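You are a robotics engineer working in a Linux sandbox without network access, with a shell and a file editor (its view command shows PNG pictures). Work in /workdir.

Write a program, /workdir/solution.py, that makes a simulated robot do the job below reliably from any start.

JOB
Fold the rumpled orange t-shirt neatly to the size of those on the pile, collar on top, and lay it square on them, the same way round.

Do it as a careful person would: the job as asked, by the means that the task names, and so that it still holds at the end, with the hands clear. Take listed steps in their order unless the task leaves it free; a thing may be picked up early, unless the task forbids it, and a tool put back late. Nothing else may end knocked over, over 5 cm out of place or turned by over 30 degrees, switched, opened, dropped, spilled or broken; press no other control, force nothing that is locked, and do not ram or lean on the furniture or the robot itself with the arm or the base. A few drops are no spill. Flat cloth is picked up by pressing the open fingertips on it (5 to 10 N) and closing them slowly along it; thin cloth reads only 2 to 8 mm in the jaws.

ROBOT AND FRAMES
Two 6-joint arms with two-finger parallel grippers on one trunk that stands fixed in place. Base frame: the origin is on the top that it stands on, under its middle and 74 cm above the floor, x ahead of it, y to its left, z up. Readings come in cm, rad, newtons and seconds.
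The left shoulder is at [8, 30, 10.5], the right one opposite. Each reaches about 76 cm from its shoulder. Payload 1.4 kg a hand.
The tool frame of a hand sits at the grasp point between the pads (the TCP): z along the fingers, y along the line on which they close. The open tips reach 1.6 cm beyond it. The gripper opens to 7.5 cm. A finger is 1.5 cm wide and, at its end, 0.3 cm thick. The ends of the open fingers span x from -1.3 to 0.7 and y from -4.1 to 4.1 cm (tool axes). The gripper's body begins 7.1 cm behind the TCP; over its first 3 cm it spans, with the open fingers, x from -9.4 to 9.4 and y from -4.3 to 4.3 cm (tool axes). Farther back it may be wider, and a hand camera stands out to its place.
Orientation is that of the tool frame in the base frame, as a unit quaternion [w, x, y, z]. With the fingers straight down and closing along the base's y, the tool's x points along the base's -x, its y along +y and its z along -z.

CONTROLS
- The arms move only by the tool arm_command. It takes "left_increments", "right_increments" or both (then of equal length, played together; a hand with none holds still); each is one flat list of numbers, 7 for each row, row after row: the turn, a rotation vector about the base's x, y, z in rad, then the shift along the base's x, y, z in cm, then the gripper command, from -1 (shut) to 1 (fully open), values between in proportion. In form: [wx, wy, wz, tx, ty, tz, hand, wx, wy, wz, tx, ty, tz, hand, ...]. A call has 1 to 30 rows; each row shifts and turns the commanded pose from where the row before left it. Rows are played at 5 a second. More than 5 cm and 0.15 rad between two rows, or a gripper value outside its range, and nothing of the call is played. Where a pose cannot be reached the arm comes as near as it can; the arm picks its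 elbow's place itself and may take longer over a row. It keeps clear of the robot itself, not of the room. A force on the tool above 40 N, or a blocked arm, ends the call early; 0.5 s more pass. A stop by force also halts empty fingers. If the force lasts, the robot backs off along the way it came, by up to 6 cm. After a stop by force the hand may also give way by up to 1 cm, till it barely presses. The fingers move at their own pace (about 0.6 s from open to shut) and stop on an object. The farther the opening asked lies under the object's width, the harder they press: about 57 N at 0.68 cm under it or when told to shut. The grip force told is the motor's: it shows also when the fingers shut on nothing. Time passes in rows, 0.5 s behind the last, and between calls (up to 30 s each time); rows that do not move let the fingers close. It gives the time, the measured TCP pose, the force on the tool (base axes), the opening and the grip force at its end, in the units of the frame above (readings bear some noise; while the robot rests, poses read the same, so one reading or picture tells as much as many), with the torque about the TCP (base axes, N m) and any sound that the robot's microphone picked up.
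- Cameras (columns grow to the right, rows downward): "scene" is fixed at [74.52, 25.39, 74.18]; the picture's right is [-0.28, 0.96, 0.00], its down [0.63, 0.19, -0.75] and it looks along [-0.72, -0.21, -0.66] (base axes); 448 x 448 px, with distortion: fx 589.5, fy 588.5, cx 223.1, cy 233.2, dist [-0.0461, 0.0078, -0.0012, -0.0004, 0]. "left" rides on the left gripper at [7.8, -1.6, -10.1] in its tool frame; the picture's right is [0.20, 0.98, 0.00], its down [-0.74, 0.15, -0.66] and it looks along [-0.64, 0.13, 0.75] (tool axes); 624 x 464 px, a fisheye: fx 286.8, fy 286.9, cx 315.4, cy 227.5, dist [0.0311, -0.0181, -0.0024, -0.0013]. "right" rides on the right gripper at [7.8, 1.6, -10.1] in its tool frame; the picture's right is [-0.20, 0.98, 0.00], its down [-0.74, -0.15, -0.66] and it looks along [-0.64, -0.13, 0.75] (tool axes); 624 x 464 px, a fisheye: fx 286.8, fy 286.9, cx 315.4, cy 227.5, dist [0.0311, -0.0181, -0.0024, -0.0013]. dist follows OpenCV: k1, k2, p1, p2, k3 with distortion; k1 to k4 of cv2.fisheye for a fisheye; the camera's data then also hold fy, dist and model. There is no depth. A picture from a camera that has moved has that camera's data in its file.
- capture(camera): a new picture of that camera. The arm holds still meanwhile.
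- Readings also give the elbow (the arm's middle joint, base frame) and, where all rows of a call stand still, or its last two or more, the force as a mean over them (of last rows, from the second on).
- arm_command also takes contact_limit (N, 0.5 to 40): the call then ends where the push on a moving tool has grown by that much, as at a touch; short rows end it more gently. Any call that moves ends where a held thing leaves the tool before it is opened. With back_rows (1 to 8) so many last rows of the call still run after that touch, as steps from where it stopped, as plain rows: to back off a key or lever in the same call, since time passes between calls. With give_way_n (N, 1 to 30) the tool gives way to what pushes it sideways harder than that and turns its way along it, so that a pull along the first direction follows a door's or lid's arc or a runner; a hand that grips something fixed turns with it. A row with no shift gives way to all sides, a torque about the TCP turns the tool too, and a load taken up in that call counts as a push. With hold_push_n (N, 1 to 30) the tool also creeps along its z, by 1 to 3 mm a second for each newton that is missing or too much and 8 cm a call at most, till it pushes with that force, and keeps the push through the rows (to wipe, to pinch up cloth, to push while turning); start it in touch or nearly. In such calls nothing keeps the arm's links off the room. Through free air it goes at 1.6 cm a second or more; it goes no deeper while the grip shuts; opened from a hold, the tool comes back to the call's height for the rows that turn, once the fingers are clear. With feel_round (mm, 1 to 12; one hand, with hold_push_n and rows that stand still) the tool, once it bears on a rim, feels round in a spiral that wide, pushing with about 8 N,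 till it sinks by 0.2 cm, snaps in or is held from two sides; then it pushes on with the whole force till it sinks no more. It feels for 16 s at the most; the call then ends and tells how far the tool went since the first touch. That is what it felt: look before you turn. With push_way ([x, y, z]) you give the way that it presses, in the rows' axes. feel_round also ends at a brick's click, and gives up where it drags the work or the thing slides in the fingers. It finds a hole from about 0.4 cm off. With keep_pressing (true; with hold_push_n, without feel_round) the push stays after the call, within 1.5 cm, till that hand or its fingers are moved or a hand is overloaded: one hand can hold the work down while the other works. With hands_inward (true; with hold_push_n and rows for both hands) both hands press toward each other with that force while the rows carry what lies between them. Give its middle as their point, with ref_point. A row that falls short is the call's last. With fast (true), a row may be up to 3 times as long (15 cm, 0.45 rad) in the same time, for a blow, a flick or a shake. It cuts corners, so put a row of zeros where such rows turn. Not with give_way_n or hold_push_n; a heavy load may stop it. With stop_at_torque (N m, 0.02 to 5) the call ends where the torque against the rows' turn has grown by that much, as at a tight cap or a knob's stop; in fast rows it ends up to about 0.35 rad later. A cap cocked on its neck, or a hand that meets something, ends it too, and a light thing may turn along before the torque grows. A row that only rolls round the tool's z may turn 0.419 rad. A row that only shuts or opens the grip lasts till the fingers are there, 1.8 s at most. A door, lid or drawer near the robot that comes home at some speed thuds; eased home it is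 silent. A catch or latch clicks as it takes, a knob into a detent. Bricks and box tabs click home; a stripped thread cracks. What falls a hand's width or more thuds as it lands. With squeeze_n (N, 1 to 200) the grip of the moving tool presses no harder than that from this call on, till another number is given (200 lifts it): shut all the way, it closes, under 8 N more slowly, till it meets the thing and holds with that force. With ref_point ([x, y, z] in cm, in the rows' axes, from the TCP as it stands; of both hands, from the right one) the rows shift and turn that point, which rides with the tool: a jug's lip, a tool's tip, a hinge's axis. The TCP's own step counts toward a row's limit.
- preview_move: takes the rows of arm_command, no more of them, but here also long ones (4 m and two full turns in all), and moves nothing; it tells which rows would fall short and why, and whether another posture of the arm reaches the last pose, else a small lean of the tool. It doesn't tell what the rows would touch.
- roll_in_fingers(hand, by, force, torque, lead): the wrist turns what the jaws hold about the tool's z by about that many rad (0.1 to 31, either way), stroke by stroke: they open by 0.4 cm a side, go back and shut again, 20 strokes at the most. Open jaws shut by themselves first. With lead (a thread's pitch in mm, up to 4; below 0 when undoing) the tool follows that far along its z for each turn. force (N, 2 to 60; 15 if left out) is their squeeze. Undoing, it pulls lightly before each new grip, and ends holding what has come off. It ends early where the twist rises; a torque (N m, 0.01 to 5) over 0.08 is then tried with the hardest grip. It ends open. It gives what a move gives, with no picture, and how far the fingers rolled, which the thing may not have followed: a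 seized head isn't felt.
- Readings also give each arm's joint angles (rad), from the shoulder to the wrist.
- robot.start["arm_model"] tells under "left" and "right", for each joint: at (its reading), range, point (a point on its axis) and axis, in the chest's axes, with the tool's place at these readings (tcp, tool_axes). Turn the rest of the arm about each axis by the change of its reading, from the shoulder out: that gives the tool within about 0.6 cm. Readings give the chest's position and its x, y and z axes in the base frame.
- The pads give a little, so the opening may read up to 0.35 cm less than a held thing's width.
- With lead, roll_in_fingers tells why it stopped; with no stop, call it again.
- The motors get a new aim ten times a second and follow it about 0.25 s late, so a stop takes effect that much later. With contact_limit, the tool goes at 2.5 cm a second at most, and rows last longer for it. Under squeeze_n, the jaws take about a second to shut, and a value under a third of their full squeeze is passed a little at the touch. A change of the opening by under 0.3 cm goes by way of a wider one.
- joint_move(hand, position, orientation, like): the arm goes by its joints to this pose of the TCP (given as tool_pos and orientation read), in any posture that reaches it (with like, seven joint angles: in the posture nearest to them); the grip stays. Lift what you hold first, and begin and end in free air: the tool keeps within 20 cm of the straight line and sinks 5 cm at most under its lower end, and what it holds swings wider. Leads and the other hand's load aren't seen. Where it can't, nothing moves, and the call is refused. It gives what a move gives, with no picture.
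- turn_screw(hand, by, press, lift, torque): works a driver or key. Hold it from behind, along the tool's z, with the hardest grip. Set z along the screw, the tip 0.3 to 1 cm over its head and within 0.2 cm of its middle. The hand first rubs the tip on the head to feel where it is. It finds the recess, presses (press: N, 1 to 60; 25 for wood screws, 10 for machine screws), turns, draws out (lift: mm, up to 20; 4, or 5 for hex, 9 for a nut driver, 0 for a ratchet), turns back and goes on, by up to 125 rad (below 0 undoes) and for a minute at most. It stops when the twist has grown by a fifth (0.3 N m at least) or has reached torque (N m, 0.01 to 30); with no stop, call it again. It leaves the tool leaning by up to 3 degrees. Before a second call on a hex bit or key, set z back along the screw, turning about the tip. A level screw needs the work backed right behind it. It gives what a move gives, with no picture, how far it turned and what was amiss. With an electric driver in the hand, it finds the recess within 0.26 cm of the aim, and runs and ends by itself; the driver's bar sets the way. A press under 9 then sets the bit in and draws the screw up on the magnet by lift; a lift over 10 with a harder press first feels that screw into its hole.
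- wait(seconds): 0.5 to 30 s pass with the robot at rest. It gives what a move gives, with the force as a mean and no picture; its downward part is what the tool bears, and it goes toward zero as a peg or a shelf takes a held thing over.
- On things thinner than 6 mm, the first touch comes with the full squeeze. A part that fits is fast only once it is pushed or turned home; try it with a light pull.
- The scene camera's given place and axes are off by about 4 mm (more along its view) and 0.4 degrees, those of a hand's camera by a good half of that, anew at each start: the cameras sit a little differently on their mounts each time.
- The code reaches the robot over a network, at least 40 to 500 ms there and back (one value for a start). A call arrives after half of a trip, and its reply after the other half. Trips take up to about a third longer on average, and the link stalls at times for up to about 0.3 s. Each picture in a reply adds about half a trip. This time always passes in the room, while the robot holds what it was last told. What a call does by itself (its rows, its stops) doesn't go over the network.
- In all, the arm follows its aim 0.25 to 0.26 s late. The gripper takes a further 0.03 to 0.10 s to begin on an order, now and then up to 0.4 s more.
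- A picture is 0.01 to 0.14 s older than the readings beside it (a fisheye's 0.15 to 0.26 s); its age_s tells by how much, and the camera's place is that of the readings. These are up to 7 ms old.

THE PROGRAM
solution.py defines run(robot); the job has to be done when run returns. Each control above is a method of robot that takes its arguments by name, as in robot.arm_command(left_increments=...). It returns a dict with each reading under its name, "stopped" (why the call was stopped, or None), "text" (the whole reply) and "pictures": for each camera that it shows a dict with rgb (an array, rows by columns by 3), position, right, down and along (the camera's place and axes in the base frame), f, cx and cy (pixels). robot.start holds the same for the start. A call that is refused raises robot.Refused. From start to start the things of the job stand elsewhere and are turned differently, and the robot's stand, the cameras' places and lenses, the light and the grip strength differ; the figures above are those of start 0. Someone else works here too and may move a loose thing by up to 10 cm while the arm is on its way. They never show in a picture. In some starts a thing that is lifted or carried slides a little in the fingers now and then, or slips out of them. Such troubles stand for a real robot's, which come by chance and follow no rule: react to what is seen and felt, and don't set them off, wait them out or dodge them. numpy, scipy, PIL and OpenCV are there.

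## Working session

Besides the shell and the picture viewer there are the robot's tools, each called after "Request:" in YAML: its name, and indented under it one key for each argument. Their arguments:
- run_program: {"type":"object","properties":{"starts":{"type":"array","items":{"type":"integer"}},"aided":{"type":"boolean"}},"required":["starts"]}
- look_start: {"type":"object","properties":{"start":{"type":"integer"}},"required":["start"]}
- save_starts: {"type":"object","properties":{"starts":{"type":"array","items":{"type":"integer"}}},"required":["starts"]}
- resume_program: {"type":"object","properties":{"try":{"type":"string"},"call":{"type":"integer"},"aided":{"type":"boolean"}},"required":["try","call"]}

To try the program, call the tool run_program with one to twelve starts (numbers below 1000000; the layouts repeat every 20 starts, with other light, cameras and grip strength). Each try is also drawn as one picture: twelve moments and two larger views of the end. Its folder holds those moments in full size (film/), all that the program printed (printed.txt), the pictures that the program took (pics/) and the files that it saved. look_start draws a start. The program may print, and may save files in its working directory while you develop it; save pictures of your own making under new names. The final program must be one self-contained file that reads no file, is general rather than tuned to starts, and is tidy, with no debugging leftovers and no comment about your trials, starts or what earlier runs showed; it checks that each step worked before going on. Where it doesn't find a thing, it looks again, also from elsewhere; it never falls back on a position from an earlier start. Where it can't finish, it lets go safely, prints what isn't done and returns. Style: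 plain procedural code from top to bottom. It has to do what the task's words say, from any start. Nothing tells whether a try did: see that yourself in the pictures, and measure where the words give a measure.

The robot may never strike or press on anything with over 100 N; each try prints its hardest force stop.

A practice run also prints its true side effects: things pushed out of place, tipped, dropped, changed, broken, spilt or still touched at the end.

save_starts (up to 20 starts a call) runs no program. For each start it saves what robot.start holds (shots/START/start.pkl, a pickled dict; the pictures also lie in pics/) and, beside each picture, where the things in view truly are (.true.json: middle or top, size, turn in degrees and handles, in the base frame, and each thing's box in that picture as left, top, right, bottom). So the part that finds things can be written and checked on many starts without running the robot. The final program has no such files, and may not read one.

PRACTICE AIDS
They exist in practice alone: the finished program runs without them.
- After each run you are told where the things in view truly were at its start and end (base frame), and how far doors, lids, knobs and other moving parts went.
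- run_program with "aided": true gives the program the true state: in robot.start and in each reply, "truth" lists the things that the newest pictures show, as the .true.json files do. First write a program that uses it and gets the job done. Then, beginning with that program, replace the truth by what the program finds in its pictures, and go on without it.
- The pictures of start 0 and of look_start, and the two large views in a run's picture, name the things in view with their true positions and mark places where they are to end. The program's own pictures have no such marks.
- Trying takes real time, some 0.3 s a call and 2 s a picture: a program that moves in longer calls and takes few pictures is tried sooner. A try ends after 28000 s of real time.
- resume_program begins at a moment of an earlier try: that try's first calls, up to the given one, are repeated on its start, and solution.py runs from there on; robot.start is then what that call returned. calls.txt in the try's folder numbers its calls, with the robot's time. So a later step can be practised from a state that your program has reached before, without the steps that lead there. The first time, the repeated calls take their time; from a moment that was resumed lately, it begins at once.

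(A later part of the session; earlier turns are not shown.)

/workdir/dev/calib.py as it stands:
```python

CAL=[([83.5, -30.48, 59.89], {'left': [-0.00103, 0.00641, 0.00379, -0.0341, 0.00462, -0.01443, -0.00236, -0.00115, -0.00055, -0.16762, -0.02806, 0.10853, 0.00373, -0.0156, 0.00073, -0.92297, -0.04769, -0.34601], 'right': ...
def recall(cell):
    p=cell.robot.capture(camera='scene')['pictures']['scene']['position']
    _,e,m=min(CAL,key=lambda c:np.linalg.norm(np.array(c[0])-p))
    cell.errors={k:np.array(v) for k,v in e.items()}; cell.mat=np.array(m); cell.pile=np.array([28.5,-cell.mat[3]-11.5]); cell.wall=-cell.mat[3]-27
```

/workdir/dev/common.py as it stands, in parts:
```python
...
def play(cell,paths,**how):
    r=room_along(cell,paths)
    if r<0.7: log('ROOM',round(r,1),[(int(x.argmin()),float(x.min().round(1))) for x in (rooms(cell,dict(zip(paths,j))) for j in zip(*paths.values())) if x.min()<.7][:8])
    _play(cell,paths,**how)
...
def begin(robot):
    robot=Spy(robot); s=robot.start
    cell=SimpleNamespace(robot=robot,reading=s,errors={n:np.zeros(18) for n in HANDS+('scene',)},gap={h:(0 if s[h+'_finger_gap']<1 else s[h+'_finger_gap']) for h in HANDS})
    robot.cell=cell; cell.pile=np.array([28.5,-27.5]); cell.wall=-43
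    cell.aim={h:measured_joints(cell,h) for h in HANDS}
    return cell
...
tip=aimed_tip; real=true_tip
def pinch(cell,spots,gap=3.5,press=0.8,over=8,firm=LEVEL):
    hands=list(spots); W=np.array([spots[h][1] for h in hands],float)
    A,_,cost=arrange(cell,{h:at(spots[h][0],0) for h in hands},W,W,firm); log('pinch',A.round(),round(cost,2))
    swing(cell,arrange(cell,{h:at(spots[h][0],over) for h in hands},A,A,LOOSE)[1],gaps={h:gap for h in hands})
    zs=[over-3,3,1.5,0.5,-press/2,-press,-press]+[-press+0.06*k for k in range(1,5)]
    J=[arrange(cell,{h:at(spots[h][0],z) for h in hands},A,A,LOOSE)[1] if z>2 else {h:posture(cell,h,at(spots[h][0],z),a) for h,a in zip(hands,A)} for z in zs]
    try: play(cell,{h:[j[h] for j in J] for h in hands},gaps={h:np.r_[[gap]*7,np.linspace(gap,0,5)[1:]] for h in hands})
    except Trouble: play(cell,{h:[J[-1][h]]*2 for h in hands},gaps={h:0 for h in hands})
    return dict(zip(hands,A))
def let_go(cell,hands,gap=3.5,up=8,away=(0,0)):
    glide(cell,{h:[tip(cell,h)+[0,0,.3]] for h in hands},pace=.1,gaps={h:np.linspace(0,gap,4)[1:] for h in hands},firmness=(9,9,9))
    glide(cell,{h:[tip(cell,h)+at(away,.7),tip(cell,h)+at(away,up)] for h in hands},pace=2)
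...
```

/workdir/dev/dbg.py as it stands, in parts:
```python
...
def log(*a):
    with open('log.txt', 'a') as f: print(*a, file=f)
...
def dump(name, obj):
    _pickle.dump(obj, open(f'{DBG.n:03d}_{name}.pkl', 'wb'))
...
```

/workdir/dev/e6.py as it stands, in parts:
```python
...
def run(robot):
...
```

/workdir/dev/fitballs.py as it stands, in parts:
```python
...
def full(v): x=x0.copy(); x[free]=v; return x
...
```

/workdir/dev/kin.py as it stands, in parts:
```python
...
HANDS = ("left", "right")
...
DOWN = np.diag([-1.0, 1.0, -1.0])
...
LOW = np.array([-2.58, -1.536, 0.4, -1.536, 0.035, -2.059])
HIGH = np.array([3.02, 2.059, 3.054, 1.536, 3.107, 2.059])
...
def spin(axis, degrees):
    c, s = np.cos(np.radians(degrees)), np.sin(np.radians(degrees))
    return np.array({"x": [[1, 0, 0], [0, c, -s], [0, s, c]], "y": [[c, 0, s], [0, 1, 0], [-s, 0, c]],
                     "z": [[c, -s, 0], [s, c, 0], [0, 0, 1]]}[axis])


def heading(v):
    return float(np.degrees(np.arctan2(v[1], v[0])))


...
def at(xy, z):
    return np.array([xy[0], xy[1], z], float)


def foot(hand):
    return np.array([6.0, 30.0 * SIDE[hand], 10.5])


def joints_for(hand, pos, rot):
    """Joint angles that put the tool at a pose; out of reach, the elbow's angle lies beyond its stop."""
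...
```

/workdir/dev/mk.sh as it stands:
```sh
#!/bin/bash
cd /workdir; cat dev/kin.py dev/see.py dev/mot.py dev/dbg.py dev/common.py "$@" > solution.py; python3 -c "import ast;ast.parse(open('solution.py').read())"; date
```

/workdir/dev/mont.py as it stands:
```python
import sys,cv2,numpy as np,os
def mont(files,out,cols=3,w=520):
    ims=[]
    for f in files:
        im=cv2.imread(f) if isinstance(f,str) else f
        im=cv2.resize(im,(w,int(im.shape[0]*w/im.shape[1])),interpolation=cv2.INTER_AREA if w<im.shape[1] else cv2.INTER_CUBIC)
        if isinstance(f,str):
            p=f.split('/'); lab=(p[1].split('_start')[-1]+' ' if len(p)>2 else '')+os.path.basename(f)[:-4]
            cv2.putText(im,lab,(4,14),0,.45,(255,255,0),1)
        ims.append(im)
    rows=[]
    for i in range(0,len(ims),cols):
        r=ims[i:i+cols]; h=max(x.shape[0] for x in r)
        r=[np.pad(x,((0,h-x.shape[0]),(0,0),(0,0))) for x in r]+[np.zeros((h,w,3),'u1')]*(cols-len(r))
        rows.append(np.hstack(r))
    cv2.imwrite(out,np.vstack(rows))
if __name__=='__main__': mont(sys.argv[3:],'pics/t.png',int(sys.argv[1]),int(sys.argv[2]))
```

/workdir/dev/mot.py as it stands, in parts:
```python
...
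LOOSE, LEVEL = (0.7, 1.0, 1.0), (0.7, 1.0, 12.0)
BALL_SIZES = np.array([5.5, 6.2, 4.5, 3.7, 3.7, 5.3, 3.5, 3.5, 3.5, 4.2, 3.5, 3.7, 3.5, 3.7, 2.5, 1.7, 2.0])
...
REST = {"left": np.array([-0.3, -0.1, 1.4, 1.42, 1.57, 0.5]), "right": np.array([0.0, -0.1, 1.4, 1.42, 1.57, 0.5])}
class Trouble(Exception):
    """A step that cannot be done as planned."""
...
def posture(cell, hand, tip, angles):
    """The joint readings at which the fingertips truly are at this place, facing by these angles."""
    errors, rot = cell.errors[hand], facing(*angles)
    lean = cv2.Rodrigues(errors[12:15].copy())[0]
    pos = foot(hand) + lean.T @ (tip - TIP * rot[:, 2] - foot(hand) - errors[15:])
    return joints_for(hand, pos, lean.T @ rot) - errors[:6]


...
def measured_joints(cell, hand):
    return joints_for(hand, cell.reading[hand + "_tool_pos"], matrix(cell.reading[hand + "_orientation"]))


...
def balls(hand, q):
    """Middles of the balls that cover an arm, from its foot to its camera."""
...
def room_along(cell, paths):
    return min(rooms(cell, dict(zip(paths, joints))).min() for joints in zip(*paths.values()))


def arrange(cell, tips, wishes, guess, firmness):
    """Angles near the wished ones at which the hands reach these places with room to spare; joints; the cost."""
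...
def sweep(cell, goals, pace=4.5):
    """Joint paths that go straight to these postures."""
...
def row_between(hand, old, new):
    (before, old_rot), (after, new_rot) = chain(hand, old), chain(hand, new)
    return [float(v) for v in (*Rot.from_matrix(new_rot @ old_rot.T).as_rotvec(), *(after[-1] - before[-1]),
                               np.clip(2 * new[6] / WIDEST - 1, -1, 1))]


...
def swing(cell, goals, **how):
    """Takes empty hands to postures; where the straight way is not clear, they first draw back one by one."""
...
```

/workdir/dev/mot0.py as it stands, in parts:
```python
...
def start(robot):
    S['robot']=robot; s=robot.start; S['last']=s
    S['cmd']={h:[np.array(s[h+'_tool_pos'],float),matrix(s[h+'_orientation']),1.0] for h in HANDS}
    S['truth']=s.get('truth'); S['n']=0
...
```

```bash
cd /workdir && cat dev/e4.py dev/e6.py dev/f6.py dev/v.py dev/emb.py dev/fake.py dev/dl.sh
```

```text
def oc(): return np.array(shirt()['own_corners'])
def hoist(cell,yc,z,turns):
    d=np.linalg.norm(tip(cell,'left')-tip(cell,'right'))/2-1
    glide(cell,{h:[tip(cell,h)+[0,0,8],(tip(cell,h)+[48,yc+d*SIDE[h],2*z-14])/2,[53,yc+d*SIDE[h],z]] for h in HANDS},pace=4,turns=turns)
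    return stretch(cell)/2
def run(robot):
    cell=begin(robot); learn(cell); y0=-cell.mat[3]
    c=oc(); a=heading(c[2]-c[3])+24
    p=c[3,:2]+spin('z',a)[:2,:2]@[1.3,3.0]
    R=grasp(cell,'right',p,around(a+50),{'left':HOME['left']})
    if R is not None and p[0]>13:
        swing(cell,{'left':HOME['left']})
        pinch(cell,{'right':(p,R)},over=10)
        glide(cell,{'right':[at(p+[3,0],12),[28,8,30],[36,12,50]]},pace=4,turns={'right':facing(50)})
        first,second='right','left'
    else:
        swing(cell,{'right':HOME['right']})
        pinch(cell,{'left':(p,grasp(cell,'left',p,around(a-10)))},over=10)
        glide(cell,{'left':[at(p+[3,0],12),[26,8,30],[34,-2,52]]},pace=4,turns={'left':facing(-50)})
        first,second='left','right'
    cell.robot.arm_command(**{first+'_increments':sum([[0,0,0,0,0,dz,-1] for dz in (-12,12,-12,12,0,0,0)],[])},fast=True)
    look(cell,'scene')
    if first=='left': glide(cell,{'left':[[33,-2,42],[31,10,25],[29,24,12],[29,35,6]]},pace=4,turns={'left':facing(-60)})
    else: glide(cell,{'right':[[35,12,42],[32,0,25],[30,-12,14],[29,-22,10]]},pace=4,turns={'right':facing(60)})
    survey(cell,[second])
    c=oc(); n=np.array(shirt()['neck'])
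    p=c[2,:2]+1.5*unit(n[:2]-c[2,:2])
    pinch(cell,{second:(p,grasp(cell,second,p,around(-60*SIDE[second])))})
    T={h:facing(-60*SIDE[h]) for h in HANDS}
    yc=y0+24
    d=hoist(cell,yc,38,T)
    glide(cell,{h:[[x,yc+d*SIDE[h],z] for x,z in ((53,37),(50,18),(44,9),(28,6))] for h in HANDS},pace=4,turns=T)
    u=toward(80); e=np.array([13,y0+3 if y0>-20 else -16])
    glide(cell,{'right':[at(e,3)],'left':[at(e+2*d*u,3)]},pace=3,turns={'right':facing(70),'left':facing(-70)})
    let_go(cell,HANDS)
    survey(cell)
    c=oc(); n=np.array(shirt()['neck'])
    s=c[2+np.argmin(c[2:,1]),:2]; k=np.argmin(c[:2,1]); hc=c[k,:2]; v=unit(c[1-k,:2]-hc); w=np.array([-v[1],v[0]])
    hp=hc+1.3*v+1.3*w; sp=s+1.8*unit(n[:2]-s)
    Rr=grasp(cell,'right',sp,around(30),{'left':HOME['left']})
    Rl=grasp(cell,'left',hp,around(-90),{'right':HOME['right']})
    pinch(cell,{'left':(hp,Rl),'right':(sp,Rr)})
    T={'left':facing(-40),'right':facing(90)}
    yc=y0+27
    d=hoist(cell,yc,44,T)
    look(cell,'scene')
    glide(cell,{h:[[x,yc+d*SIDE[h],z] for x,z in ((54,43),(52,18),(46,9),(30,5))] for h in HANDS},pace=4,turns=T)
    u=toward(77); e=np.array([14,yc-d])
    glide(cell,{'right':[at(e,2)],'left':[at(e+2*d*u,2)]},pace=3,turns={'right':facing(70),'left':facing(-50)})
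    let_go(cell,HANDS)
    survey(cell)

def oc(): return np.array(shirt()['own_corners'])
def box(cell,views):
    m=morph(cloth_mask(cell,views),cv2.MORPH_OPEN,1.5); P=GRID[m]
    ang=min(np.arange(-30,30,.5),key=lambda a:np.ptp(P@toward(a))*np.ptp(P@toward(a+90)))
    u,v=toward(ang),toward(ang+90); a,l=P@u,P@v
    log('box',ang,a.min(),a.max(),l.min(),l.max()); return u,v,a.min(),a.max(),l.min(),l.max()
def arc(p,q,top,end):
    t=np.linspace(0,np.pi,13)[1:]
    return [at(p+(q-p)*(0.5*s/np.pi+0.25*(1-np.cos(s))),top*np.sin(s)+end*s/np.pi) for s in t]
def flap1(cell,ps,ph):
    y0=-cell.mat[3]
    pinch(cell,{'left':(ph,(-90,0,0)),'right':(ps,(90,0,0))})
    d=np.linalg.norm(real(cell,'left')-real(cell,'right'))+.5; Y={'right':y0+2.5,'left':y0+2.5+d}
    glide(cell,{h:[tip(cell,h)+[0,0,8],[46,Y[h],26],[54,Y[h],35]] for h in HANDS},pace=3.5,ends={'left':(-90,0,45),'right':(90,0,-45)},rest=3)
    look(cell,'scene')
    glide(cell,{h:[[54,Y[h],18],[47,Y[h],7],[25,Y[h],3]] for h in HANDS},pace=3.5,ends={'left':(-90,0,25),'right':(90,0,-25)})
    glide(cell,{'left':[[15,Y['left']-.3,1]],'right':[[13,Y['right']+.3,1]]},pace=2,ends={'left':(-90,0,10),'right':(90,0,-25)})
    let_go(cell,HANDS,gap=2.5)
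def flap2(cell,xf):
    c=oc(); s=c[2+np.argmax(c[2:,0]),:2]; hc=c[np.argmax(c[:2,0]),:2]
    ps=np.array([min(s[0]-2,42.8),s[1]+.5]); ph=hc+[-1,-1.5]
    pinch(cell,{'left':(ph,(-90,0,0)),'right':(ps,(90,0,0))})
    P={h:real(cell,h)[:2] for h in HANDS}
    glide(cell,{h:arc(p,np.array([2*xf[h]-p[0],p[1]]),0.75*(p[0]-xf[h]),1.0) for h,p in P.items()},pace=2,ends={'left':(-90,0,35),'right':(90,0,-35)})
    let_go(cell,HANDS,gap=2.5,away=(-2,0))
def half(cell,views):
    u,v,a0,a1,l0,l1=box(cell,views)
    P={'left':(a0+3.5)*u+(l1-1.5)*v,'right':(a1-3.5)*u+(l1-1.5)*v}
    pinch(cell,{'left':(P['left'],(-90,0,0)),'right':(P['right'],(70,30,0))})
    L=l1-l0-5
    glide(cell,{h:arc(p,p-L*v,15,1.5) for h,p in P.items()},pace=2.5,ends={'left':(-90,0,0),'right':(90,30,0)})
    let_go(cell,HANDS,gap=3)
def transfer(cell,views):
    u,v,a0,a1,l0,l1=box(cell,views)
    P={'right':(a0+3)*u+(l0+3)*v,'left':(a1-3)*u+(l0+3)*v}
    pinch(cell,{'left':(P['left'],(-160,0,0)),'right':(P['right'],(-20,0,0))},gap=5,press=1.0)
    c=(P['left']+P['right'])/2; r=np.linalg.norm(P['left']-c)
    glide(cell,{h:[at(p+2*v,8),at(p+12*v,24)] for h,p in P.items()},pace=2.5)
    look(cell,'scene')
    c=c+12*v; e=cell.pile+[11,0]
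    glide(cell,{h:[at(c+(e-c)*s+SIDE[h]*r*toward(90*s),24+min(4,12*s)) for s in np.linspace(0,1,9)[1:]] for h in HANDS},pace=2,ends={'left':(-75,60,0),'right':(70,0,-20)},rest=3)
    look(cell,'scene')
    glide(cell,{h:[at(cell.pile+[x,SIDE[h]*r],z) for x,z in ((10,22),(2,12),(-8.5,6.5))] for h in HANDS},pace=2,ends={'left':(-80,25,0),'right':(80,0,0)})
    let_go(cell,HANDS,gap=3)
def run(robot):
    cell=begin(robot); recall(cell)
    flap1(cell,np.array([42.6,-8.3]),np.array([42.6,29.2]))
    survey(cell)
    flap2(cell,{'left':33,'right':32})
    half(cell,survey(cell))
    transfer(cell,survey(cell))
    survey(cell)
_oc=oc
oc=lambda:np.array([[39.5,26,0],[20,26,0],[46,-4,0],[26,-4,0]])
_B=[(14,33,-16.5,26),(14,33,-16.5,5)]
box=lambda cell,views:(toward(0),toward(90),*_B.pop(0))
import sys,pickle,glob,os
sys.path.insert(0,'/workdir/dev')
for f in ('kin','see','mot','dbg','common'): exec(open(f'/workdir/dev/{f}.py').read())
log=print
from mont import mont
def load(run,start,k=-1,what='views'):
    return pickle.load(open(sorted(glob.glob(f'/workdir/runs/{run:03d}_start{start}/*_{what}.pkl'))[k],'rb'))
def zoom(v,x0,x1,y0,y1,s=10,h=.3,grid=False):
    X,Y=np.mgrid[x0:x1:1/s,y0:y1:1/s]; P=np.dstack([X,Y,X*0+h])
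    im=cv2.remap(np.ascontiguousarray(v.picture['rgb'][...,::-1]),*project(v,P),cv2.INTER_CUBIC)
    if grid:
        for x in range(int(np.ceil(x0/5))*5,int(x1),5): cv2.line(im,(0,int((x-x0)*s)),(8,int((x-x0)*s)),(255,255,255)); cv2.putText(im,str(x),(9,int((x-x0)*s)+4),0,.35,(255,255,255))
        for y in range(int(np.ceil(y0/5))*5,int(y1),5): cv2.line(im,(int((y-y0)*s),0),(int((y-y0)*s),8),(255,255,255)); cv2.putText(im,str(y),(int((y-y0)*s)-6,18),0,.35,(255,255,255))
    return im
import sys,pickle,glob,numpy as np
out='\nCAL=['
for d in sys.argv[1:]:
    e,m=pickle.load(open(glob.glob(f'runs/{d}/*_cal.pkl')[0],'rb'))
    import json; p=json.load(open(f'runs/{d}/pics/000_scene.json'))['position']
    out+=repr((p,{k:v.round(5).tolist() for k,v in e.items()},m.round(3).tolist()))+','
out+=''']
def recall(cell):
    p=cell.robot.capture(camera='scene')['pictures']['scene']['position']
    _,e,m=min(CAL,key=lambda c:np.linalg.norm(np.array(c[0])-p))
    cell.errors={k:np.array(v) for k,v in e.items()}; cell.mat=np.array(m); cell.pile=np.array([28.5,-cell.mat[3]-11.5]); cell.wall=-cell.mat[3]-27
'''
open('dev/calib.py','w').write(out)
"""Kinematic stand-in for dry runs: catches crashes and unreachable poses before a real try."""
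import sys,os,pickle,json,copy
src=open('/workdir/solution.py').read(); os.makedirs('/tmp/dry',exist_ok=True); os.chdir('/tmp/dry'); os.system('rm -f /tmp/dry/*')
exec(compile(src,'/workdir/solution.py','exec'))
class Fake:
    class Refused(Exception): pass
    def __init__(s,i):
        s.start=pickle.load(open(f'/workdir/shots/{i}/start.pkl','rb')); s.truth=json.load(open(f'/workdir/shots/{i}/pics/000_scene.true.json'))['things']
        s.sh=[x for x in s.truth if x['name'].startswith('folded')][0]['centre'][1]+27.5
        s.P={h:[np.array(s.start[h+'_tool_pos']),matrix(s.start[h+'_orientation']),1] for h in HANDS}; s.t=0; s.m={}; s.rays={}
        for n,p in s.start['pictures'].items():
            pos,R=s.P[n][:2] if n in HANDS else (np.zeros(3),np.eye(3))
            s.m[n]=(R.T@(p['position']-pos),R.T@np.array([p['right'],p['down'],p['along']]).T)
            H,W=p['rgb'].shape[:2]; s.rays[n]=rays(p,np.stack(np.mgrid[0:H,0:W][::-1],-1)).reshape(H,W,3)
        s.tex=np.zeros(GRID.shape[:2]+(3,),'u1'); s.tex[:]=(170,128,88); X,Y=GRID[...,0],GRID[...,1]-s.sh
        s.tex[(X>-5)&(X<43)&(Y>-16)&(Y<42)]=(70,100,80); s.tex[(X>44)|(Y<-43)]=(140,130,120)
        s.tex[(abs(X-28.5)<11.5)&(abs(Y+27.5)<9.5)]=(190,103,48); s.bare=s.tex.copy()
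        c=s.truth[0]['centre']; s.tex[np.hypot(X-c[0],Y+s.sh-c[1])<10]=(190,103,48)
        s.start['pictures']={n:s.capture(n)['pictures'][n] for n in s.m}; s.start['truth']=s.truth
    def capture(s,camera):
        pos,R=s.P[camera][:2] if camera in HANDS else (np.zeros(3),np.eye(3)); o=pos+R@s.m[camera][0]; A=R@s.m[camera][1]
        d=s.rays[camera]@A.T; P=o+d*(o[2]/np.maximum(-d[...,2],1e-3))[...,None]; px=pixel(P).astype('f4')
        p=dict(s.start['pictures'][camera]); p.update(position=o,right=A[:,0],down=A[:,1],along=A[:,2],rgb=cv2.remap(s.tex,px[...,1],px[...,0],cv2.INTER_LINEAR,borderValue=(140,130,120)))
        return dict(pictures={camera:p},truth=s.truth,text='',stopped=None)
    def arm_command(s,**kw):
        for h in HANDS:
            rows=np.reshape(kw.get(h+'_increments',[]),(-1,7)); assert len(rows)<=30
            for r in rows:
                k=3 if kw.get("fast") else 1; assert np.linalg.norm(r[:3])<=.15*k and np.linalg.norm(r[3:6])<=5*k and abs(r[6])<=1
                s.P[h]=[s.P[h][0]+r[3:6],Rot.from_rotvec(r[:3]).as_matrix()@s.P[h][1],r[6]]
                q=joints_for(h,*s.P[h][:2])
                if (q<LOW).any() or (q>HIGH).any(): print('LIMIT',DBG.n,h,joints_for(h,*s.P[h][:2]))
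            if len(rows): n=len(rows)
        s.t+=n*.2+.8; r=dict(stopped=None,text='',clock=round(s.t,1),pictures={})
        for h in HANDS:
            r.update({h+'_tool_pos':s.P[h][0].copy(),h+'_orientation':np.roll(Rot.from_matrix(s.P[h][1]).as_quat(),1),h+'_ft_force':[0,0,0],h+'_ft_torque':[0,0,0],h+'_finger_gap':round(max(.26,(s.P[h][2]+1)*3.75),2),h+'_grip_force':10})
        return r
if __name__=='__main__':
    for i in sys.argv[1:]: DBG.n=0; f=Fake(int(i)); run(f); print(i,'ok',round(f.t),'s',DBG.n,'calls')
grep -v cap ${1:-/tmp/dry/log.txt} | sed 's/err[^|]*gap/g/g; s/real [0-9]*//; s/  */ /g; s/tip //g' | cut -c1-${2:-170}
```

```bash
cd /workdir && python3 - <<'E'
s=open('dev/common.py').read()
a=s.index('def pinch('); b=s.index('def let_go')
s=s[:a]+'''def pinch(cell,spots,gap=3.5,press=1.0,over=8,firm=LEVEL):
    hands=list(spots); W=np.array([spots[h][1] for h in hands],float)
    A,_,cost=arrange(cell,{h:at(spots[h][0],0) for h in hands},W,W,firm); log('pinch',A.round(),round(cost,2))
    swing(cell,arrange(cell,{h:at(spots[h][0],over) for h in hands},A,A,LOOSE)[1],gaps={h:gap for h in hands})
    J=[arrange(cell,{h:at(spots[h][0],z) for h in hands},A,A,LOOSE)[1] for z in (over-3,3)]
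    A=dict(zip(hands,A))
    for more in (0,.6,1.2):
        paths={}
        for h in hands:
            d=press*(0.55+0.035*np.linalg.norm(spots[h][0]-foot(h)[:2]))+more
            paths[h]=[j[h] for j in J]+[posture(cell,h,at(spots[h][0],z),A[h]) for z in [1.5,0.5,-d/2,-d,-d]+[-d+.06*k for k in range(1,5)]]
        try: play(cell,paths,gaps={h:np.r_[[gap]*(5+len(J)),np.linspace(gap,0,5)[1:]] for h in hands})
        except Trouble: play(cell,{h:[paths[h][-1]]*2 for h in hands},gaps={h:0 for h in hands})
        hands=[h for h in hands if cell.reading[h+'_finger_gap']<.1]; J=J[-1:]*2
        if not hands: return A
    raise Trouble('no grip')
'''+s[b:]
open('dev/common.py','w').write(s)
s=open('dev/e6.py').read()
s=s.replace('''def run(robot):
    cell=begin(robot); recall(cell)
''','''def run(robot):
    try: main(robot)
    except Exception:
        import traceback; log(traceback.format_exc()); print('FAILED')
def main(robot):
    cell=begin(robot); recall(cell)
''')
open('dev/e6.py','w').write(s)
E
dev/mk.sh dev/calib.py dev/e6.py dev/f6.py && python3 dev/fake.py 8 && dev/mk.sh dev/calib.py dev/e6.py
```

```text
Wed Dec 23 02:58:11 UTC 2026
8 ok 104 s 46 calls
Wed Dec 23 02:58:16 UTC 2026
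```

Request:
resume_program:
  try: "008_start8"
  call: 58
  aided: true

```text
start 8: the program ran to its end; ended at 203 s after 38 calls; force stops 0; side effects: club tee is still touched; picture: runs/012_start8/film.png
truly, at the start (base frame, cm): orange t-shirt middle [19.4, 8.9, 2.4], its own corners (two of the hem, then the upper outer ends) [[17.5, 11.3, 0.1], [17.3, 8.8, 0.1], [23.5, 5.4, 0.1], [11.3, 7.0, 0.7]], the middle of its top edge [24.9, 11.4, 1.0], 23% lying open; folded orange t-shirt middle [28.5, -27.5, 3.1], turned 91.0 degrees; cool pack middle [36.2, 50.5, 0.8], turned -179.0 degrees; test strip box middle [24.2, 50.7, 0.9], turned 178.0 degrees; pond sample flask middle [12.5, 50.5, 1.0], turned -178.0 degrees; blue mailer left inner wall middle [27.6, 61.5, 0.2], turned to 0.0 degrees (shut 90.0, open 0.0); blue mailer left wall top middle [27.6, 65.1, 0.2], turned to 0.0 degrees (shut 90.0, open 0.0); blue mailer left front ear middle [37.0, 69.8, 0.2], turned to -0.0 degrees (shut 90.0, open 0.0); blue mailer left outer wall middle [27.6, 68.8, 0.2], turned to 0.0 degrees (shut 90.0, open 0.0)
truly, at the end (base frame, cm): orange t-shirt middle [27.9, -9.8, 15.8], its own corners (two of the hem, then the upper outer ends) [[33.2, 3.0, 5.7], [32.4, -5.5, 30.5], [29.8, -13.5, 1.6], [26.4, -16.3, 20.9]], the middle of its top edge [21.0, -17.2, 20.4], 15% lying open; folded orange t-shirt middle [28.5, -27.5, 3.1], turned 91.0 degrees; folded orange t-shirt middle [27.5, -27.9, 1.0], turned 89.0 degrees
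truly, parts that move: blue mailer left inner wall turns from 90 (shut) to 0 (open) degrees: 0 at the start, 0 to 0 on the way, 0 at the end; blue mailer left wall top turns from 90 (shut) to 0 (open) degrees: 0 at the start, 0 to 0 on the way, 0 at the end; blue mailer left front ear turns from 90 (shut) to 0 (open) degrees: -0 at the start, -0 to -0 on the way, -0 at the end; blue mailer left outer wall turns from 90 (shut) to 0 (open) degrees: 0 at the start, 0 to 0 on the way, 0 at the end
FAILED
```

View /workdir/runs/012_start8/film.png

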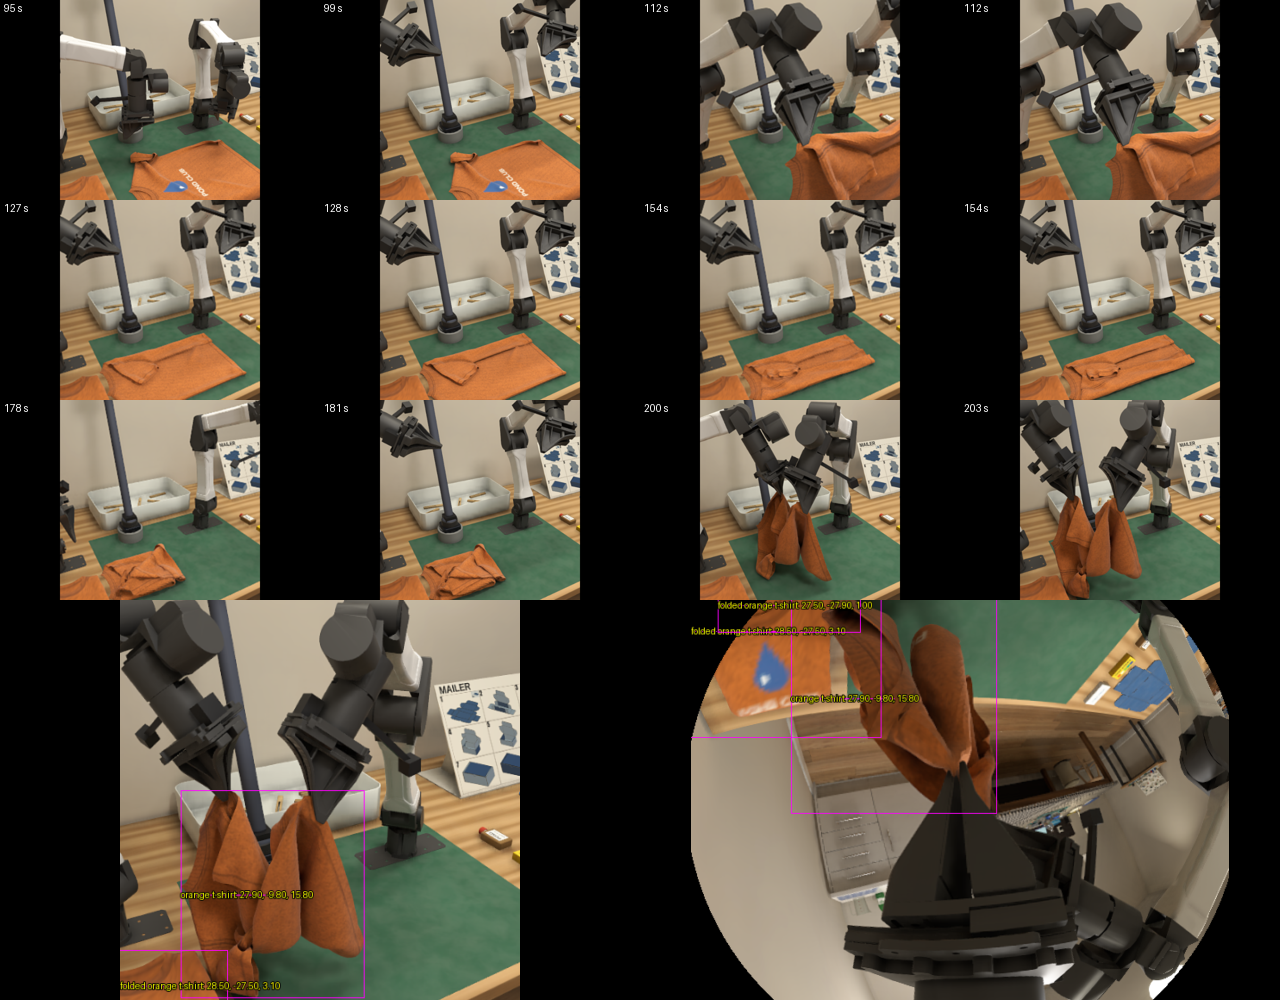

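```bash
cd /workdir; ls runs/012_start8; dev/dl.sh runs/012_start8/log.txt 220; python3 dev/mont.py 2 700 runs/012_start8/*_top.jpg
```

```text
013_top.jpg
013_views.pkl
022_top.jpg
022_views.pkl
033_top.jpg
033_views.pkl
calls.txt
film
film.png
log.txt
pics
printed.txt
solution.py
pinch [[-90. 0. 0.]
 [ 90. 0. 0.]] 0.0
# 2 t 104.6 rows 23 | l [42.4 29.1 9. ] [-89 0 0] g 3.54 | r [42. -8.8 8.5] [90 3 -4] g 3.54
# 3 t 108.4 rows 11 | l [42.8 29.2 -0.1] [-89 0 1] g 0.33 | r [42.6 -8.4 0.1] [90 0 -1] g 0.29
# 4 t 112.2 rows 15 | l [53.5 24.5 35.3] [-91 1 47] g 0.33 | r [ 53.6 -13.1 34.6] [ 96 0 -52] g 0.29
# 6 t 116.1 rows 15 | l [25.3 24.2 3.7] [-90 1 25] g 0.33 | r [ 25.2 -12.9 3.2] [ 90 1 -25] g 0.29
# 7 t 118.2 rows 7 | l [14.9 24.5 1.2] [-98 -3 -2] g 0.31 | r [ 13.1 -13.5 1.4] [ 85 -7 -24] g 0.29
# 8 t 119.5 rows 3 | l [14.7 24.6 1.5] [-98 -4 -3] g 2.46 | r [ 12.9 -13.5 1.6] [ 85 -8 -23] g 2.46
# 9 t 121.5 rows 6 | l [14.5 24.4 9.4] [-90 -8 9] g 2.46 | r [ 12.9 -13.3 9.3] [ 85 -9 -23] g 2.46
# 10 t 127.2 rows 25 | l [29.1 17.6 39.1] [ 69 -16 -50] g 0.33 | r [21.2 -8.7 41. ] [-38 -15 55] g 0.33
pinch [[-90. 0. 0.]
 [ 90. 0. 0.]] 0.0
# 14 t 133.2 rows 23 | l [37.6 23.3 9. ] [-89 1 0] g 3.54 | r [42.3 -8.8 8.5] [90 3 -4] g 3.54
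# 15 t 141.4 rows 11 | l [37.4 23.3 -0.1] [-89 0 0] g 0.24 | r [42.7 -8.5 0. ] [90 0 -1] g 0.22
# 16 t 145.3 rows 16 | l [28.3 23.3 1.3] [-90 0 34] g 0.24 | r [21.2 -8.5 1.6] [ 90 1 -34] g 0.22
# 17 t 146.5 rows 3 | l [28.3 23.2 1.6] [-90 0 34] g 2.53 | r [21.1 -8.7 1.5] [ 90 0 -34] g 2.51
# 18 t 148.2 rows 5 | l [26.1 23.3 9.2] [-90 0 34] g 2.53 | r [19.1 -8.8 9.1] [ 90 -1 -34] g 2.51
# 19 t 153.7 rows 24 | l [29.3 17.5 39.3] [ 69 -16 -51] g 0.29 | r [21.1 -8.7 41.2] [-38 -15 55] g 0.4
box -1.0 13.655800566018721 31.778716405182205 -16.343678711257997 26.93103489475585
pinch [[-94. -7. 2.]
 [ 73. 31. 2.]] 0.88
# 23 t 160.4 rows 25 | l [17.2 25. 8.6] [-97 -9 6] g 3.5 | r [28.9 23.8 10.3] [69 38 8] g 3.5 right hand out of reach, approached as far as the arm can: row 25 (row 25: the arm would meet the other arm; short by 1.6 cm a
ROOM -0.8 [(117, -0.8), (11, 0.6), (11, 0.0), (11, 0.0), (11, 0.0), (11, 0.0), (11, 0.0), (11, 0.0)]
# 24 t 162.2 rows 11 | l [17.4 24.9 0.2] [-94 -7 2] g 3.5 | r [29.1 23.9 2.1] [70 31 4] g 3.5 right hand out of reach, approached as far as the arm can: row 5 (row 5: the arm would meet the other arm; short by 1.3 cm and
# 25 t 167.8 rows 22 | l [ 16.8 -12.7 2.5] [-91 2 2] g 0.0 | r [ 28.4 -14.4 5.9] [87 31 4] g 0.22
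# 26 t 169.2 rows 3 | l [ 16.8 -13. 2.7] [-91 3 2] g 2.97 | r [ 28.4 -14.4 5.9] [88 31 4] g 3.01
# 27 t 170.7 rows 4 | l [ 16.7 -13.4 10.1] [-91 10 4] g 2.97 | r [ 28.2 -14.5 13.1] [87 31 6] g 3.01
ROOM -0.0 [(11, 0.4), (11, 0.0), (11, -0.0), (11, 0.4)]
# 28 t 174.1 rows 15 | r [ 34. -26.3 26.3] [-19 22 16] g 3.01 right hand out of reach, approached as far as the arm can: row 14 (row 14: joint 4 at its end (1 is at the shoulder); short by 1.5 cm and 0.14 rad)
ROOM -0.9 [(11, -0.9)]
# 29 t 178.1 rows 17 | l [33.4 36.5 25. ] [ 48 24 -14] g 2.97
# 30 t 180.6 rows 9 | l [29.2 17.8 39.6] [ 69 -16 -51] g 0.35 | r [20.9 -7.9 42.4] [-29 -7 60] g 0.22
box -1.5 13.79951981646899 32.56166518804002 -16.159774252683558 7.879120053683987
pinch [[-143. 16. 0.]
 [ -23. 12. 0.]] 0.31
# 34 t 187.5 rows 27 | l [ 31.6 -11.9 11.1] [-129 20 8] g 5.02 | r [ 14.9 -13.3 10.1] [-11 7 1] g 4.97 left hand out of reach, approached as far as the arm can: row 27 (row 27: the arm would meet the other arm; short by 
ROOM 0.4 [(69, 0.4), (43, 0.6), (43, 0.6), (43, 0.7)]
# 35 t 196.6 rows 11 | l [ 30.5 -12.4 0.7] [-133 16 0] g 0.2 | r [ 15.6 -12.9 0.6] [-10 8 1] g 0.22
# 36 t 200.1 rows 12 | l [30.7 -0.9 25.9] [-125 23 21] g 0.2 | r [16. -1.1 25.5] [-2 15 23] g 0.22
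# 38 t 203.3 rows 26 | l [33.8 -4.3 29.1] [-105 37 17] g 0.18 | r [ 22.5 -11.9 28.9] [24 31 16] g 0.22 left hand out of reach, approached as far as the arm can: row 7 (row 7: joint 4 at its end (1 is at the shoulder); sh
Traceback (most recent call last):
 File "solution.py", line 634, in run
 try: main(robot)
 ~~~~^^^^^^^
 File "solution.py", line 643, in main
 transfer(cell,survey(cell))
 ~~~~~~~~^^^^^^^^^^^^^^^^^^^
 File "solution.py", line 629, in transfer
 glide(cell,{h:[at(c+(e-c)*s+SIDE[h]*r*toward(90*s),24+min(4,12*s)) for s in np.linspace(0,1,9)[1:]] for h in HANDS},pace=2,ends={'left':(-75,60,0),'right':(70,0,-20)},rest=3)
 ~~~~~^^^^^^^^^^^^^^^^^^^^^^^^^^^^^^^^^^^^^^^^^^^^^^^^^^^^^^^^^^^^^^^^^^^^^^^^^^^^^^^^^^^^^^^^^^^^^^^^^^^^^^^^^^^^^^^^^^^^^^^^^^^^^^^^^^^^^^^^^^^^^^^^^^^^^^^^^^^^^^^^^^^^^^^^^
 File "solution.py", line 452, in glide
 play(cell, plan(cell, ways, pace, ends or {}, firmness), **how)
 ~~~~^^^^^^^^^^^^^^^^^^^^^^^^^^^^^^^^^^^^^^^^^^^^^^^^^^^^^^^^^^^
 File "solution.py", line 511, in play
 _play(cell,paths,**how)
 ~~~~~^^^^^^^^^^^^^^^^^^
 File "solution.py", line 442, in play
 raise Trouble(cell.reading["stopped"] or "a move fell short")
<run_path>.Trouble: a move fell short
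```

View /workdir/pics/t.png

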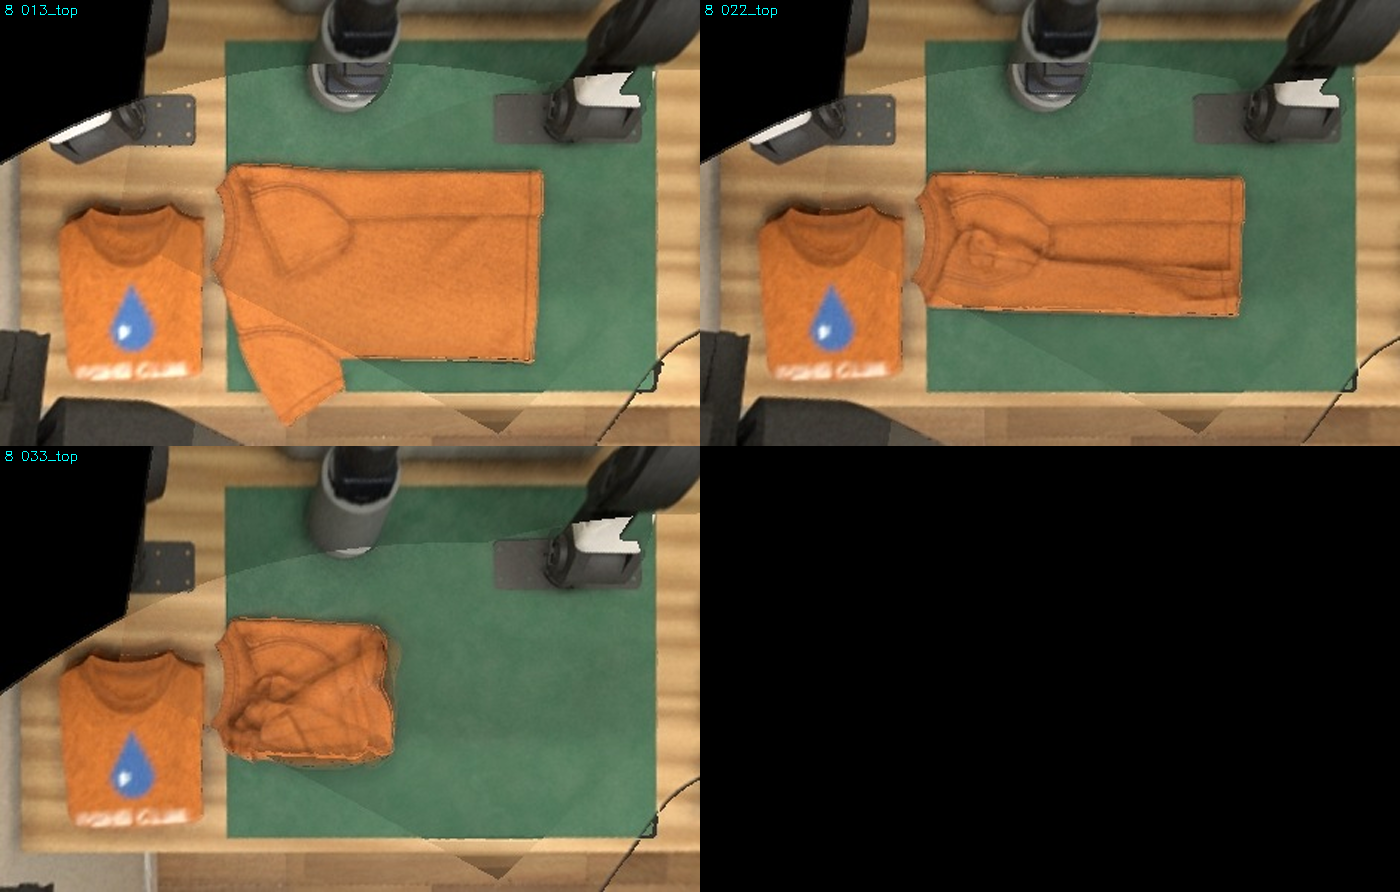

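```bash
cd /workdir && cat dev/e5.py; cat dev/fitballs.py | head -60; head -c 1500 runs/009_start0/log.txt; grep -h "out of reach" runs/012_start8/log.txt | sed 's/.*hand out/out/'
```

```text
def run(robot):
    raw=robot; cell=begin(robot); cell.wall=-200; cell.pile=np.array([200,200.]); rng=np.random.default_rng(int(abs(raw.start['pictures']['scene']['position'][0])*100)); out=[]
    t0=_time.time(); base=dict(cell.aim)
    def rnd(h,p):
        for k in range(30):
            R=spin('z',heading(p-foot(h))+rng.uniform(-115,115))@DOWN; w=rng.normal(0,.4,3)*[1,1,0]
            q=joints_for(h,p,Rot.from_rotvec(w).as_matrix()@R)
            if slack(q)>.08: return q
    while _time.time()-t0<230:
        kind=rng.choice(3,p=[.6,.25,.15])
        if kind==0:
            p=np.array([rng.uniform(14,42),rng.uniform(-35,28),rng.uniform(4,25)]); g={'left':rnd('left',p+rng.normal(0,7,3)*[1,1,.2]),'right':rnd('right',p+rng.normal(0,7,3)*[1,1,.2])}
        else:
            h=HANDS[rng.integers(2)]
            p=at(foot(h)[:2]+toward(rng.uniform(-70,70))*rng.uniform(5,16),rng.uniform(2,30)) if kind==1 else np.array([rng.uniform(3,12),rng.uniform(-15,15),rng.uniform(3,20)])
            g={h:rnd(h,p)}
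        if any(q is None for q in g.values()) or clearance(cell,g)>-1: continue
        n=120; P={h:np.linspace(base[h],g[h],n) for h in g}
        def room(i):
            arms={h:balls(h,P[h][i] if h in P else base[h]) for h in HANDS}; (a,ra),(b,rb)=arms.values()
            return min([(np.linalg.norm(a[:,None]-b,axis=2)-ra[:,None]-rb).min()]+[min((np.linalg.norm(m[11:,None]-m[:4],axis=2)-s[11:,None]-s[:4]).min(),(np.hypot(m[:,0],m[:,1])-s-3).min()) for m,s in arms.values()])
        c=np.array([room(i) for i in range(n)])
        if c.min()>-1: continue
        i0=max(9,int(np.argmax(c<6))); i1=int(np.argmax(c<-5)) if c.min()<-5 else n-1
        if i1<=i0: continue
        s=np.r_[np.linspace(0,i0,9)[:-1],np.linspace(i0,i1,23)]/(n-1)
        Q={h:np.c_[base[h]+s[:,None]*(g.get(h,base[h])-base[h]),np.full(31,3.5)] for h in HANDS}
        try: r=raw.preview_move(**{h+'_increments':[v for a,b in zip(Q[h],Q[h][1:]) for v in row_between(h,a,b)] for h in g})
        except raw.Refused as e: log(e); continue
        out.append((kind,Q,r))
    dump('prev',out)
exec(open('/workdir/dev/v.py').read())
import re
D=sum([load(9,s,-1,'prev') for s in (0,1,3)],[])
S=[]
for kind,Q,r in D:
    m=re.findall(r"\(row (\d+): the arm would meet the (\w+)",r['text'])
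    if m:
        k,w=min((int(a),b) for a,b in m)
        if k>8: S+=[(Q,k,w),(Q,k-1,'ok')]
        elif k==8: S+=[(Q,k,w)]
    elif kind: S+=[(Q,30,'ok'),(Q,24,'ok')]
def frames(h,q):
    p,R=chain(h,q); s=SIDE[h]; out=np.array([np.cos(q[0]),-s*np.sin(q[0]),0]); ac=np.cross(UP,out)*s
    F=[(foot(h),np.array([out,ac,UP]).T)]
    for i in range(3):
        d=unit(p[i+1]-p[i]); F.append((p[i],np.array([d,ac,np.cross(d,ac)*s]).T))
    F.append((p[4],R*[1,s,1])); return np.array([f[0] for f in F]),np.array([f[1] for f in F])
O={};A={}
for h in HANDS:
    f=[frames(h,Q[h][k][:6]) for Q,k,w in S]; O[h]=np.array([x[0] for x in f]); A[h]=np.array([x[1] for x in f])
lab=np.array([w for _,_,w in S])
B=[(0,0,0,-5,5),(1,0,0,0,5),(1,6.6,0,0,4),(1,13.2,0,0,3.5),(1,19.8,0,0,3.5),(1,26.4,0,0,4.5),(2,6.3,0,3,3.5),(2,12.6,0,2,3.5),(2,18.9,0,1,3.5),(2,25.2,0,0,4),(3,7.4,0,0,3.5),(3,7.4,0,7,4),
 (4,-4.4,0,-11.5,4),(4,-4.4,0,-8,4),(4,-1.5,0,-4.5,3),(4,0,0,-.5,2),(4,7.8,-1.6,-10.6,2),(4,3,-1,-12,1.5)]
L=np.array([b[0] for b in B]); x0=np.r_[np.array([b[1:] for b in B],float).ravel(),2,5]
def rooms(x):
    P=x[:-2].reshape(-1,4); r=P[:,3]
    M={h:O[h][:,L]+np.einsum('nbij,bj->nbi',A[h][:,L],P[:,:3]) for h in HANDS}
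    oth=(np.linalg.norm(M['left'][:,:,None]-M['right'][:,None],axis=3)-r[:,None]-r).min((1,2))
    body=np.min([np.minimum((np.linalg.norm(m[:,10:,None]-m[:,None,:5],axis=3)-r[10:,None]-r[:5]).min((1,2)),
        np.minimum(np.hypot(m[...,0],m[...,1])-r-x[-2],np.linalg.norm(m-[0,0,4],axis=2)-r-x[-1]).min(1)) for m in M.values()],0)
    return oth,body
def viol(x):
    o,b=rooms(x); return np.where(lab=='ok',-np.minimum(o,b),np.where(lab=='other',o,b))
free=np.ones((len(B),4),bool); free[:10,0]=0; free[:,1]&=L==4; free[0,2]=0; free=np.r_[free.ravel(),1,1].astype(bool)
def full(v): x=x0.copy(); x[free]=v; return x
r=least_squares(lambda v:np.r_[np.maximum(viol(full(v))+.1,0),1.5*(v-x0[free])],x0[free],loss='soft_l1',max_nfev=20)
x=full(r.x); print(np.c_[L,x[:-2].reshape(-1,4)].round(1),x[-2:])
for xx in (x0,x):
    v=viol(xx)
    for k in ('ok','other','robot'): print(k,(lab==k).sum(),np.percentile(v[lab==k],[50,90,97,99,100]).round(1))

o,b=rooms(x0)
print(np.percentile(o[lab=='other'],[0,5,25,50,75,95,100]).round(1),np.percentile(b[lab=='robot'],[0,5,25,50,75,95,100]).round(1))
P=x0[:-2].reshape(-1,4); r=P[:,3]
M={h:O[h][:,L]+np.einsum('nbij,bj->nbi',A[h][:,L],P[:,:3]) for h in HANDS}
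d=(np.linalg.norm(M['left'][:,:,None]-M['right'][:,None],axis=3)-r[:,None]-r)[lab=='other']
import collections; G=collections.defaultdict(list)
for e in d: G[tuple(sorted(int(v) for v in np.unravel_index(e.argmin(),e.shape)))].append(e.min())
for k in sorted(G):
    if len(G[k])>7: print(k,len(G[k]),np.percentile(G[k],[5,50,95]).round(1))
G=collections.defaultdict(list)
for i in np.where(lab=='robot')[0]:
    c=[]
    for m in (M['left'][i],M['right'][i]):
        e=np.linalg.norm(m[10:,None]-m[None,:5],axis=2)-r[10:,None]-r[:5]; a,b=np.unravel_index(e.argmin(),e.shape); c.append((e.min(),(int(a)+10,int(b))))
        e=np.hypot(m[:,0],m[:,1])-r-2; c.append((e.min(),(int(e.argmin()),-1)))
    e,k=min(c); G[k].append(e)
for k in sorted(G):
    if len(G[k])>4: print(k,len(G[k]),np.percentile(G[k],[5,50,95]).round(1))
out of reach, approached as far as the arm can: row 25 (row 25: the arm would meet the other arm; short by 1.6 cm and 0.052 rad)
out of reach, approached as far as the arm can: row 5 (row 5: the arm would meet the other arm; short by 1.3 cm and 0.0 rad)
out of reach, approached as far as the arm can: row 14 (row 14: joint 4 at its end (1 is at the shoulder); short by 1.5 cm and 0.14 rad)
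out of reach, approached as far as the arm can: row 27 (row 27: the arm would meet the other arm; short by 2.2 cm and 0.14 rad)
out of reach, approached as far as the arm can: row 7 (row 7: joint 4 at its end (1 is at the shoulder); short by 1.2 cm and 0.07 rad)head: cannot open 'runs/009_start0/log.txt' for reading: No such file or directory
```

```bash
cd /workdir && cat > dev/e8.py <<'E'
def run(robot):
    raw=robot; cell=begin(robot); cell.wall=-43; rng=np.random.default_rng(int(abs(raw.start['pictures']['scene']['position'][0])*100)); out=[]
    t0=_time.time()
    def rnd(h,p):
        for k in range(30):
            R=spin('z',heading(p-foot(h))+rng.uniform(-115,115))@DOWN; w=rng.normal(0,.35,3)*[1,1,0]
            q=joints_for(h,p,Rot.from_rotvec(w).as_matrix()@R)
            if min((q-LOW).min(),(HIGH-q).min())>.1: return q
    swing(cell,REST,gaps={h:3.5 for h in HANDS})
    while _time.time()-t0<300:
        a=HANDS[rng.integers(2)]; b=HANDS[a=='left']
        p=np.array([rng.uniform(16,40),rng.uniform(-25,25),rng.uniform(14,22)]); qa=rnd(a,p)
        if qa is None or room_along(cell,sweep(cell,{a:qa}))<1: continue
        swing(cell,{a:qa},rest=1)
        if 'reach' in cell.reading['text']: break
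        n=0
        for k in range(200):
            qb=rnd(b,p+rng.normal(0,9,3)*[1,1,.2])
            if qb is None: continue
            P=np.linspace(cell.aim[b],qb,120); A=balls(a,qa)
            f=lambda q:(np.linalg.norm(A[:,None]-balls(b,q),axis=2)-BALL_SIZES[:,None]-BALL_SIZES).min()
            if f(qb)>2: continue
            c=np.array([f(q) for q in P])
            i0=max(9,int(np.argmax(c<7))); i1=int(np.argmax(c<-4)) if c.min()<-4 else 119
            if i1<=i0: continue
            s=np.r_[np.linspace(0,i0,7)[:-1],np.linspace(i0,i1,25)]/119
            Q=np.c_[cell.aim[b]+s[:,None]*(qb-cell.aim[b]),np.full(31,3.5)]
            try: r=raw.preview_move(**{b+'_increments':[v for x,y in zip(Q,Q[1:]) for v in row_between(b,x,y)]})
            except raw.Refused as e: log(e); continue
            out.append((a,qa,measured_joints(cell,a),Q,r['text'])); n+=1
            if n>=20: break
        swing(cell,{a:REST[a]})
    dump('prev',out)
E
dev/mk.sh dev/e8.py
```

```text
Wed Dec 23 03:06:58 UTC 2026
```

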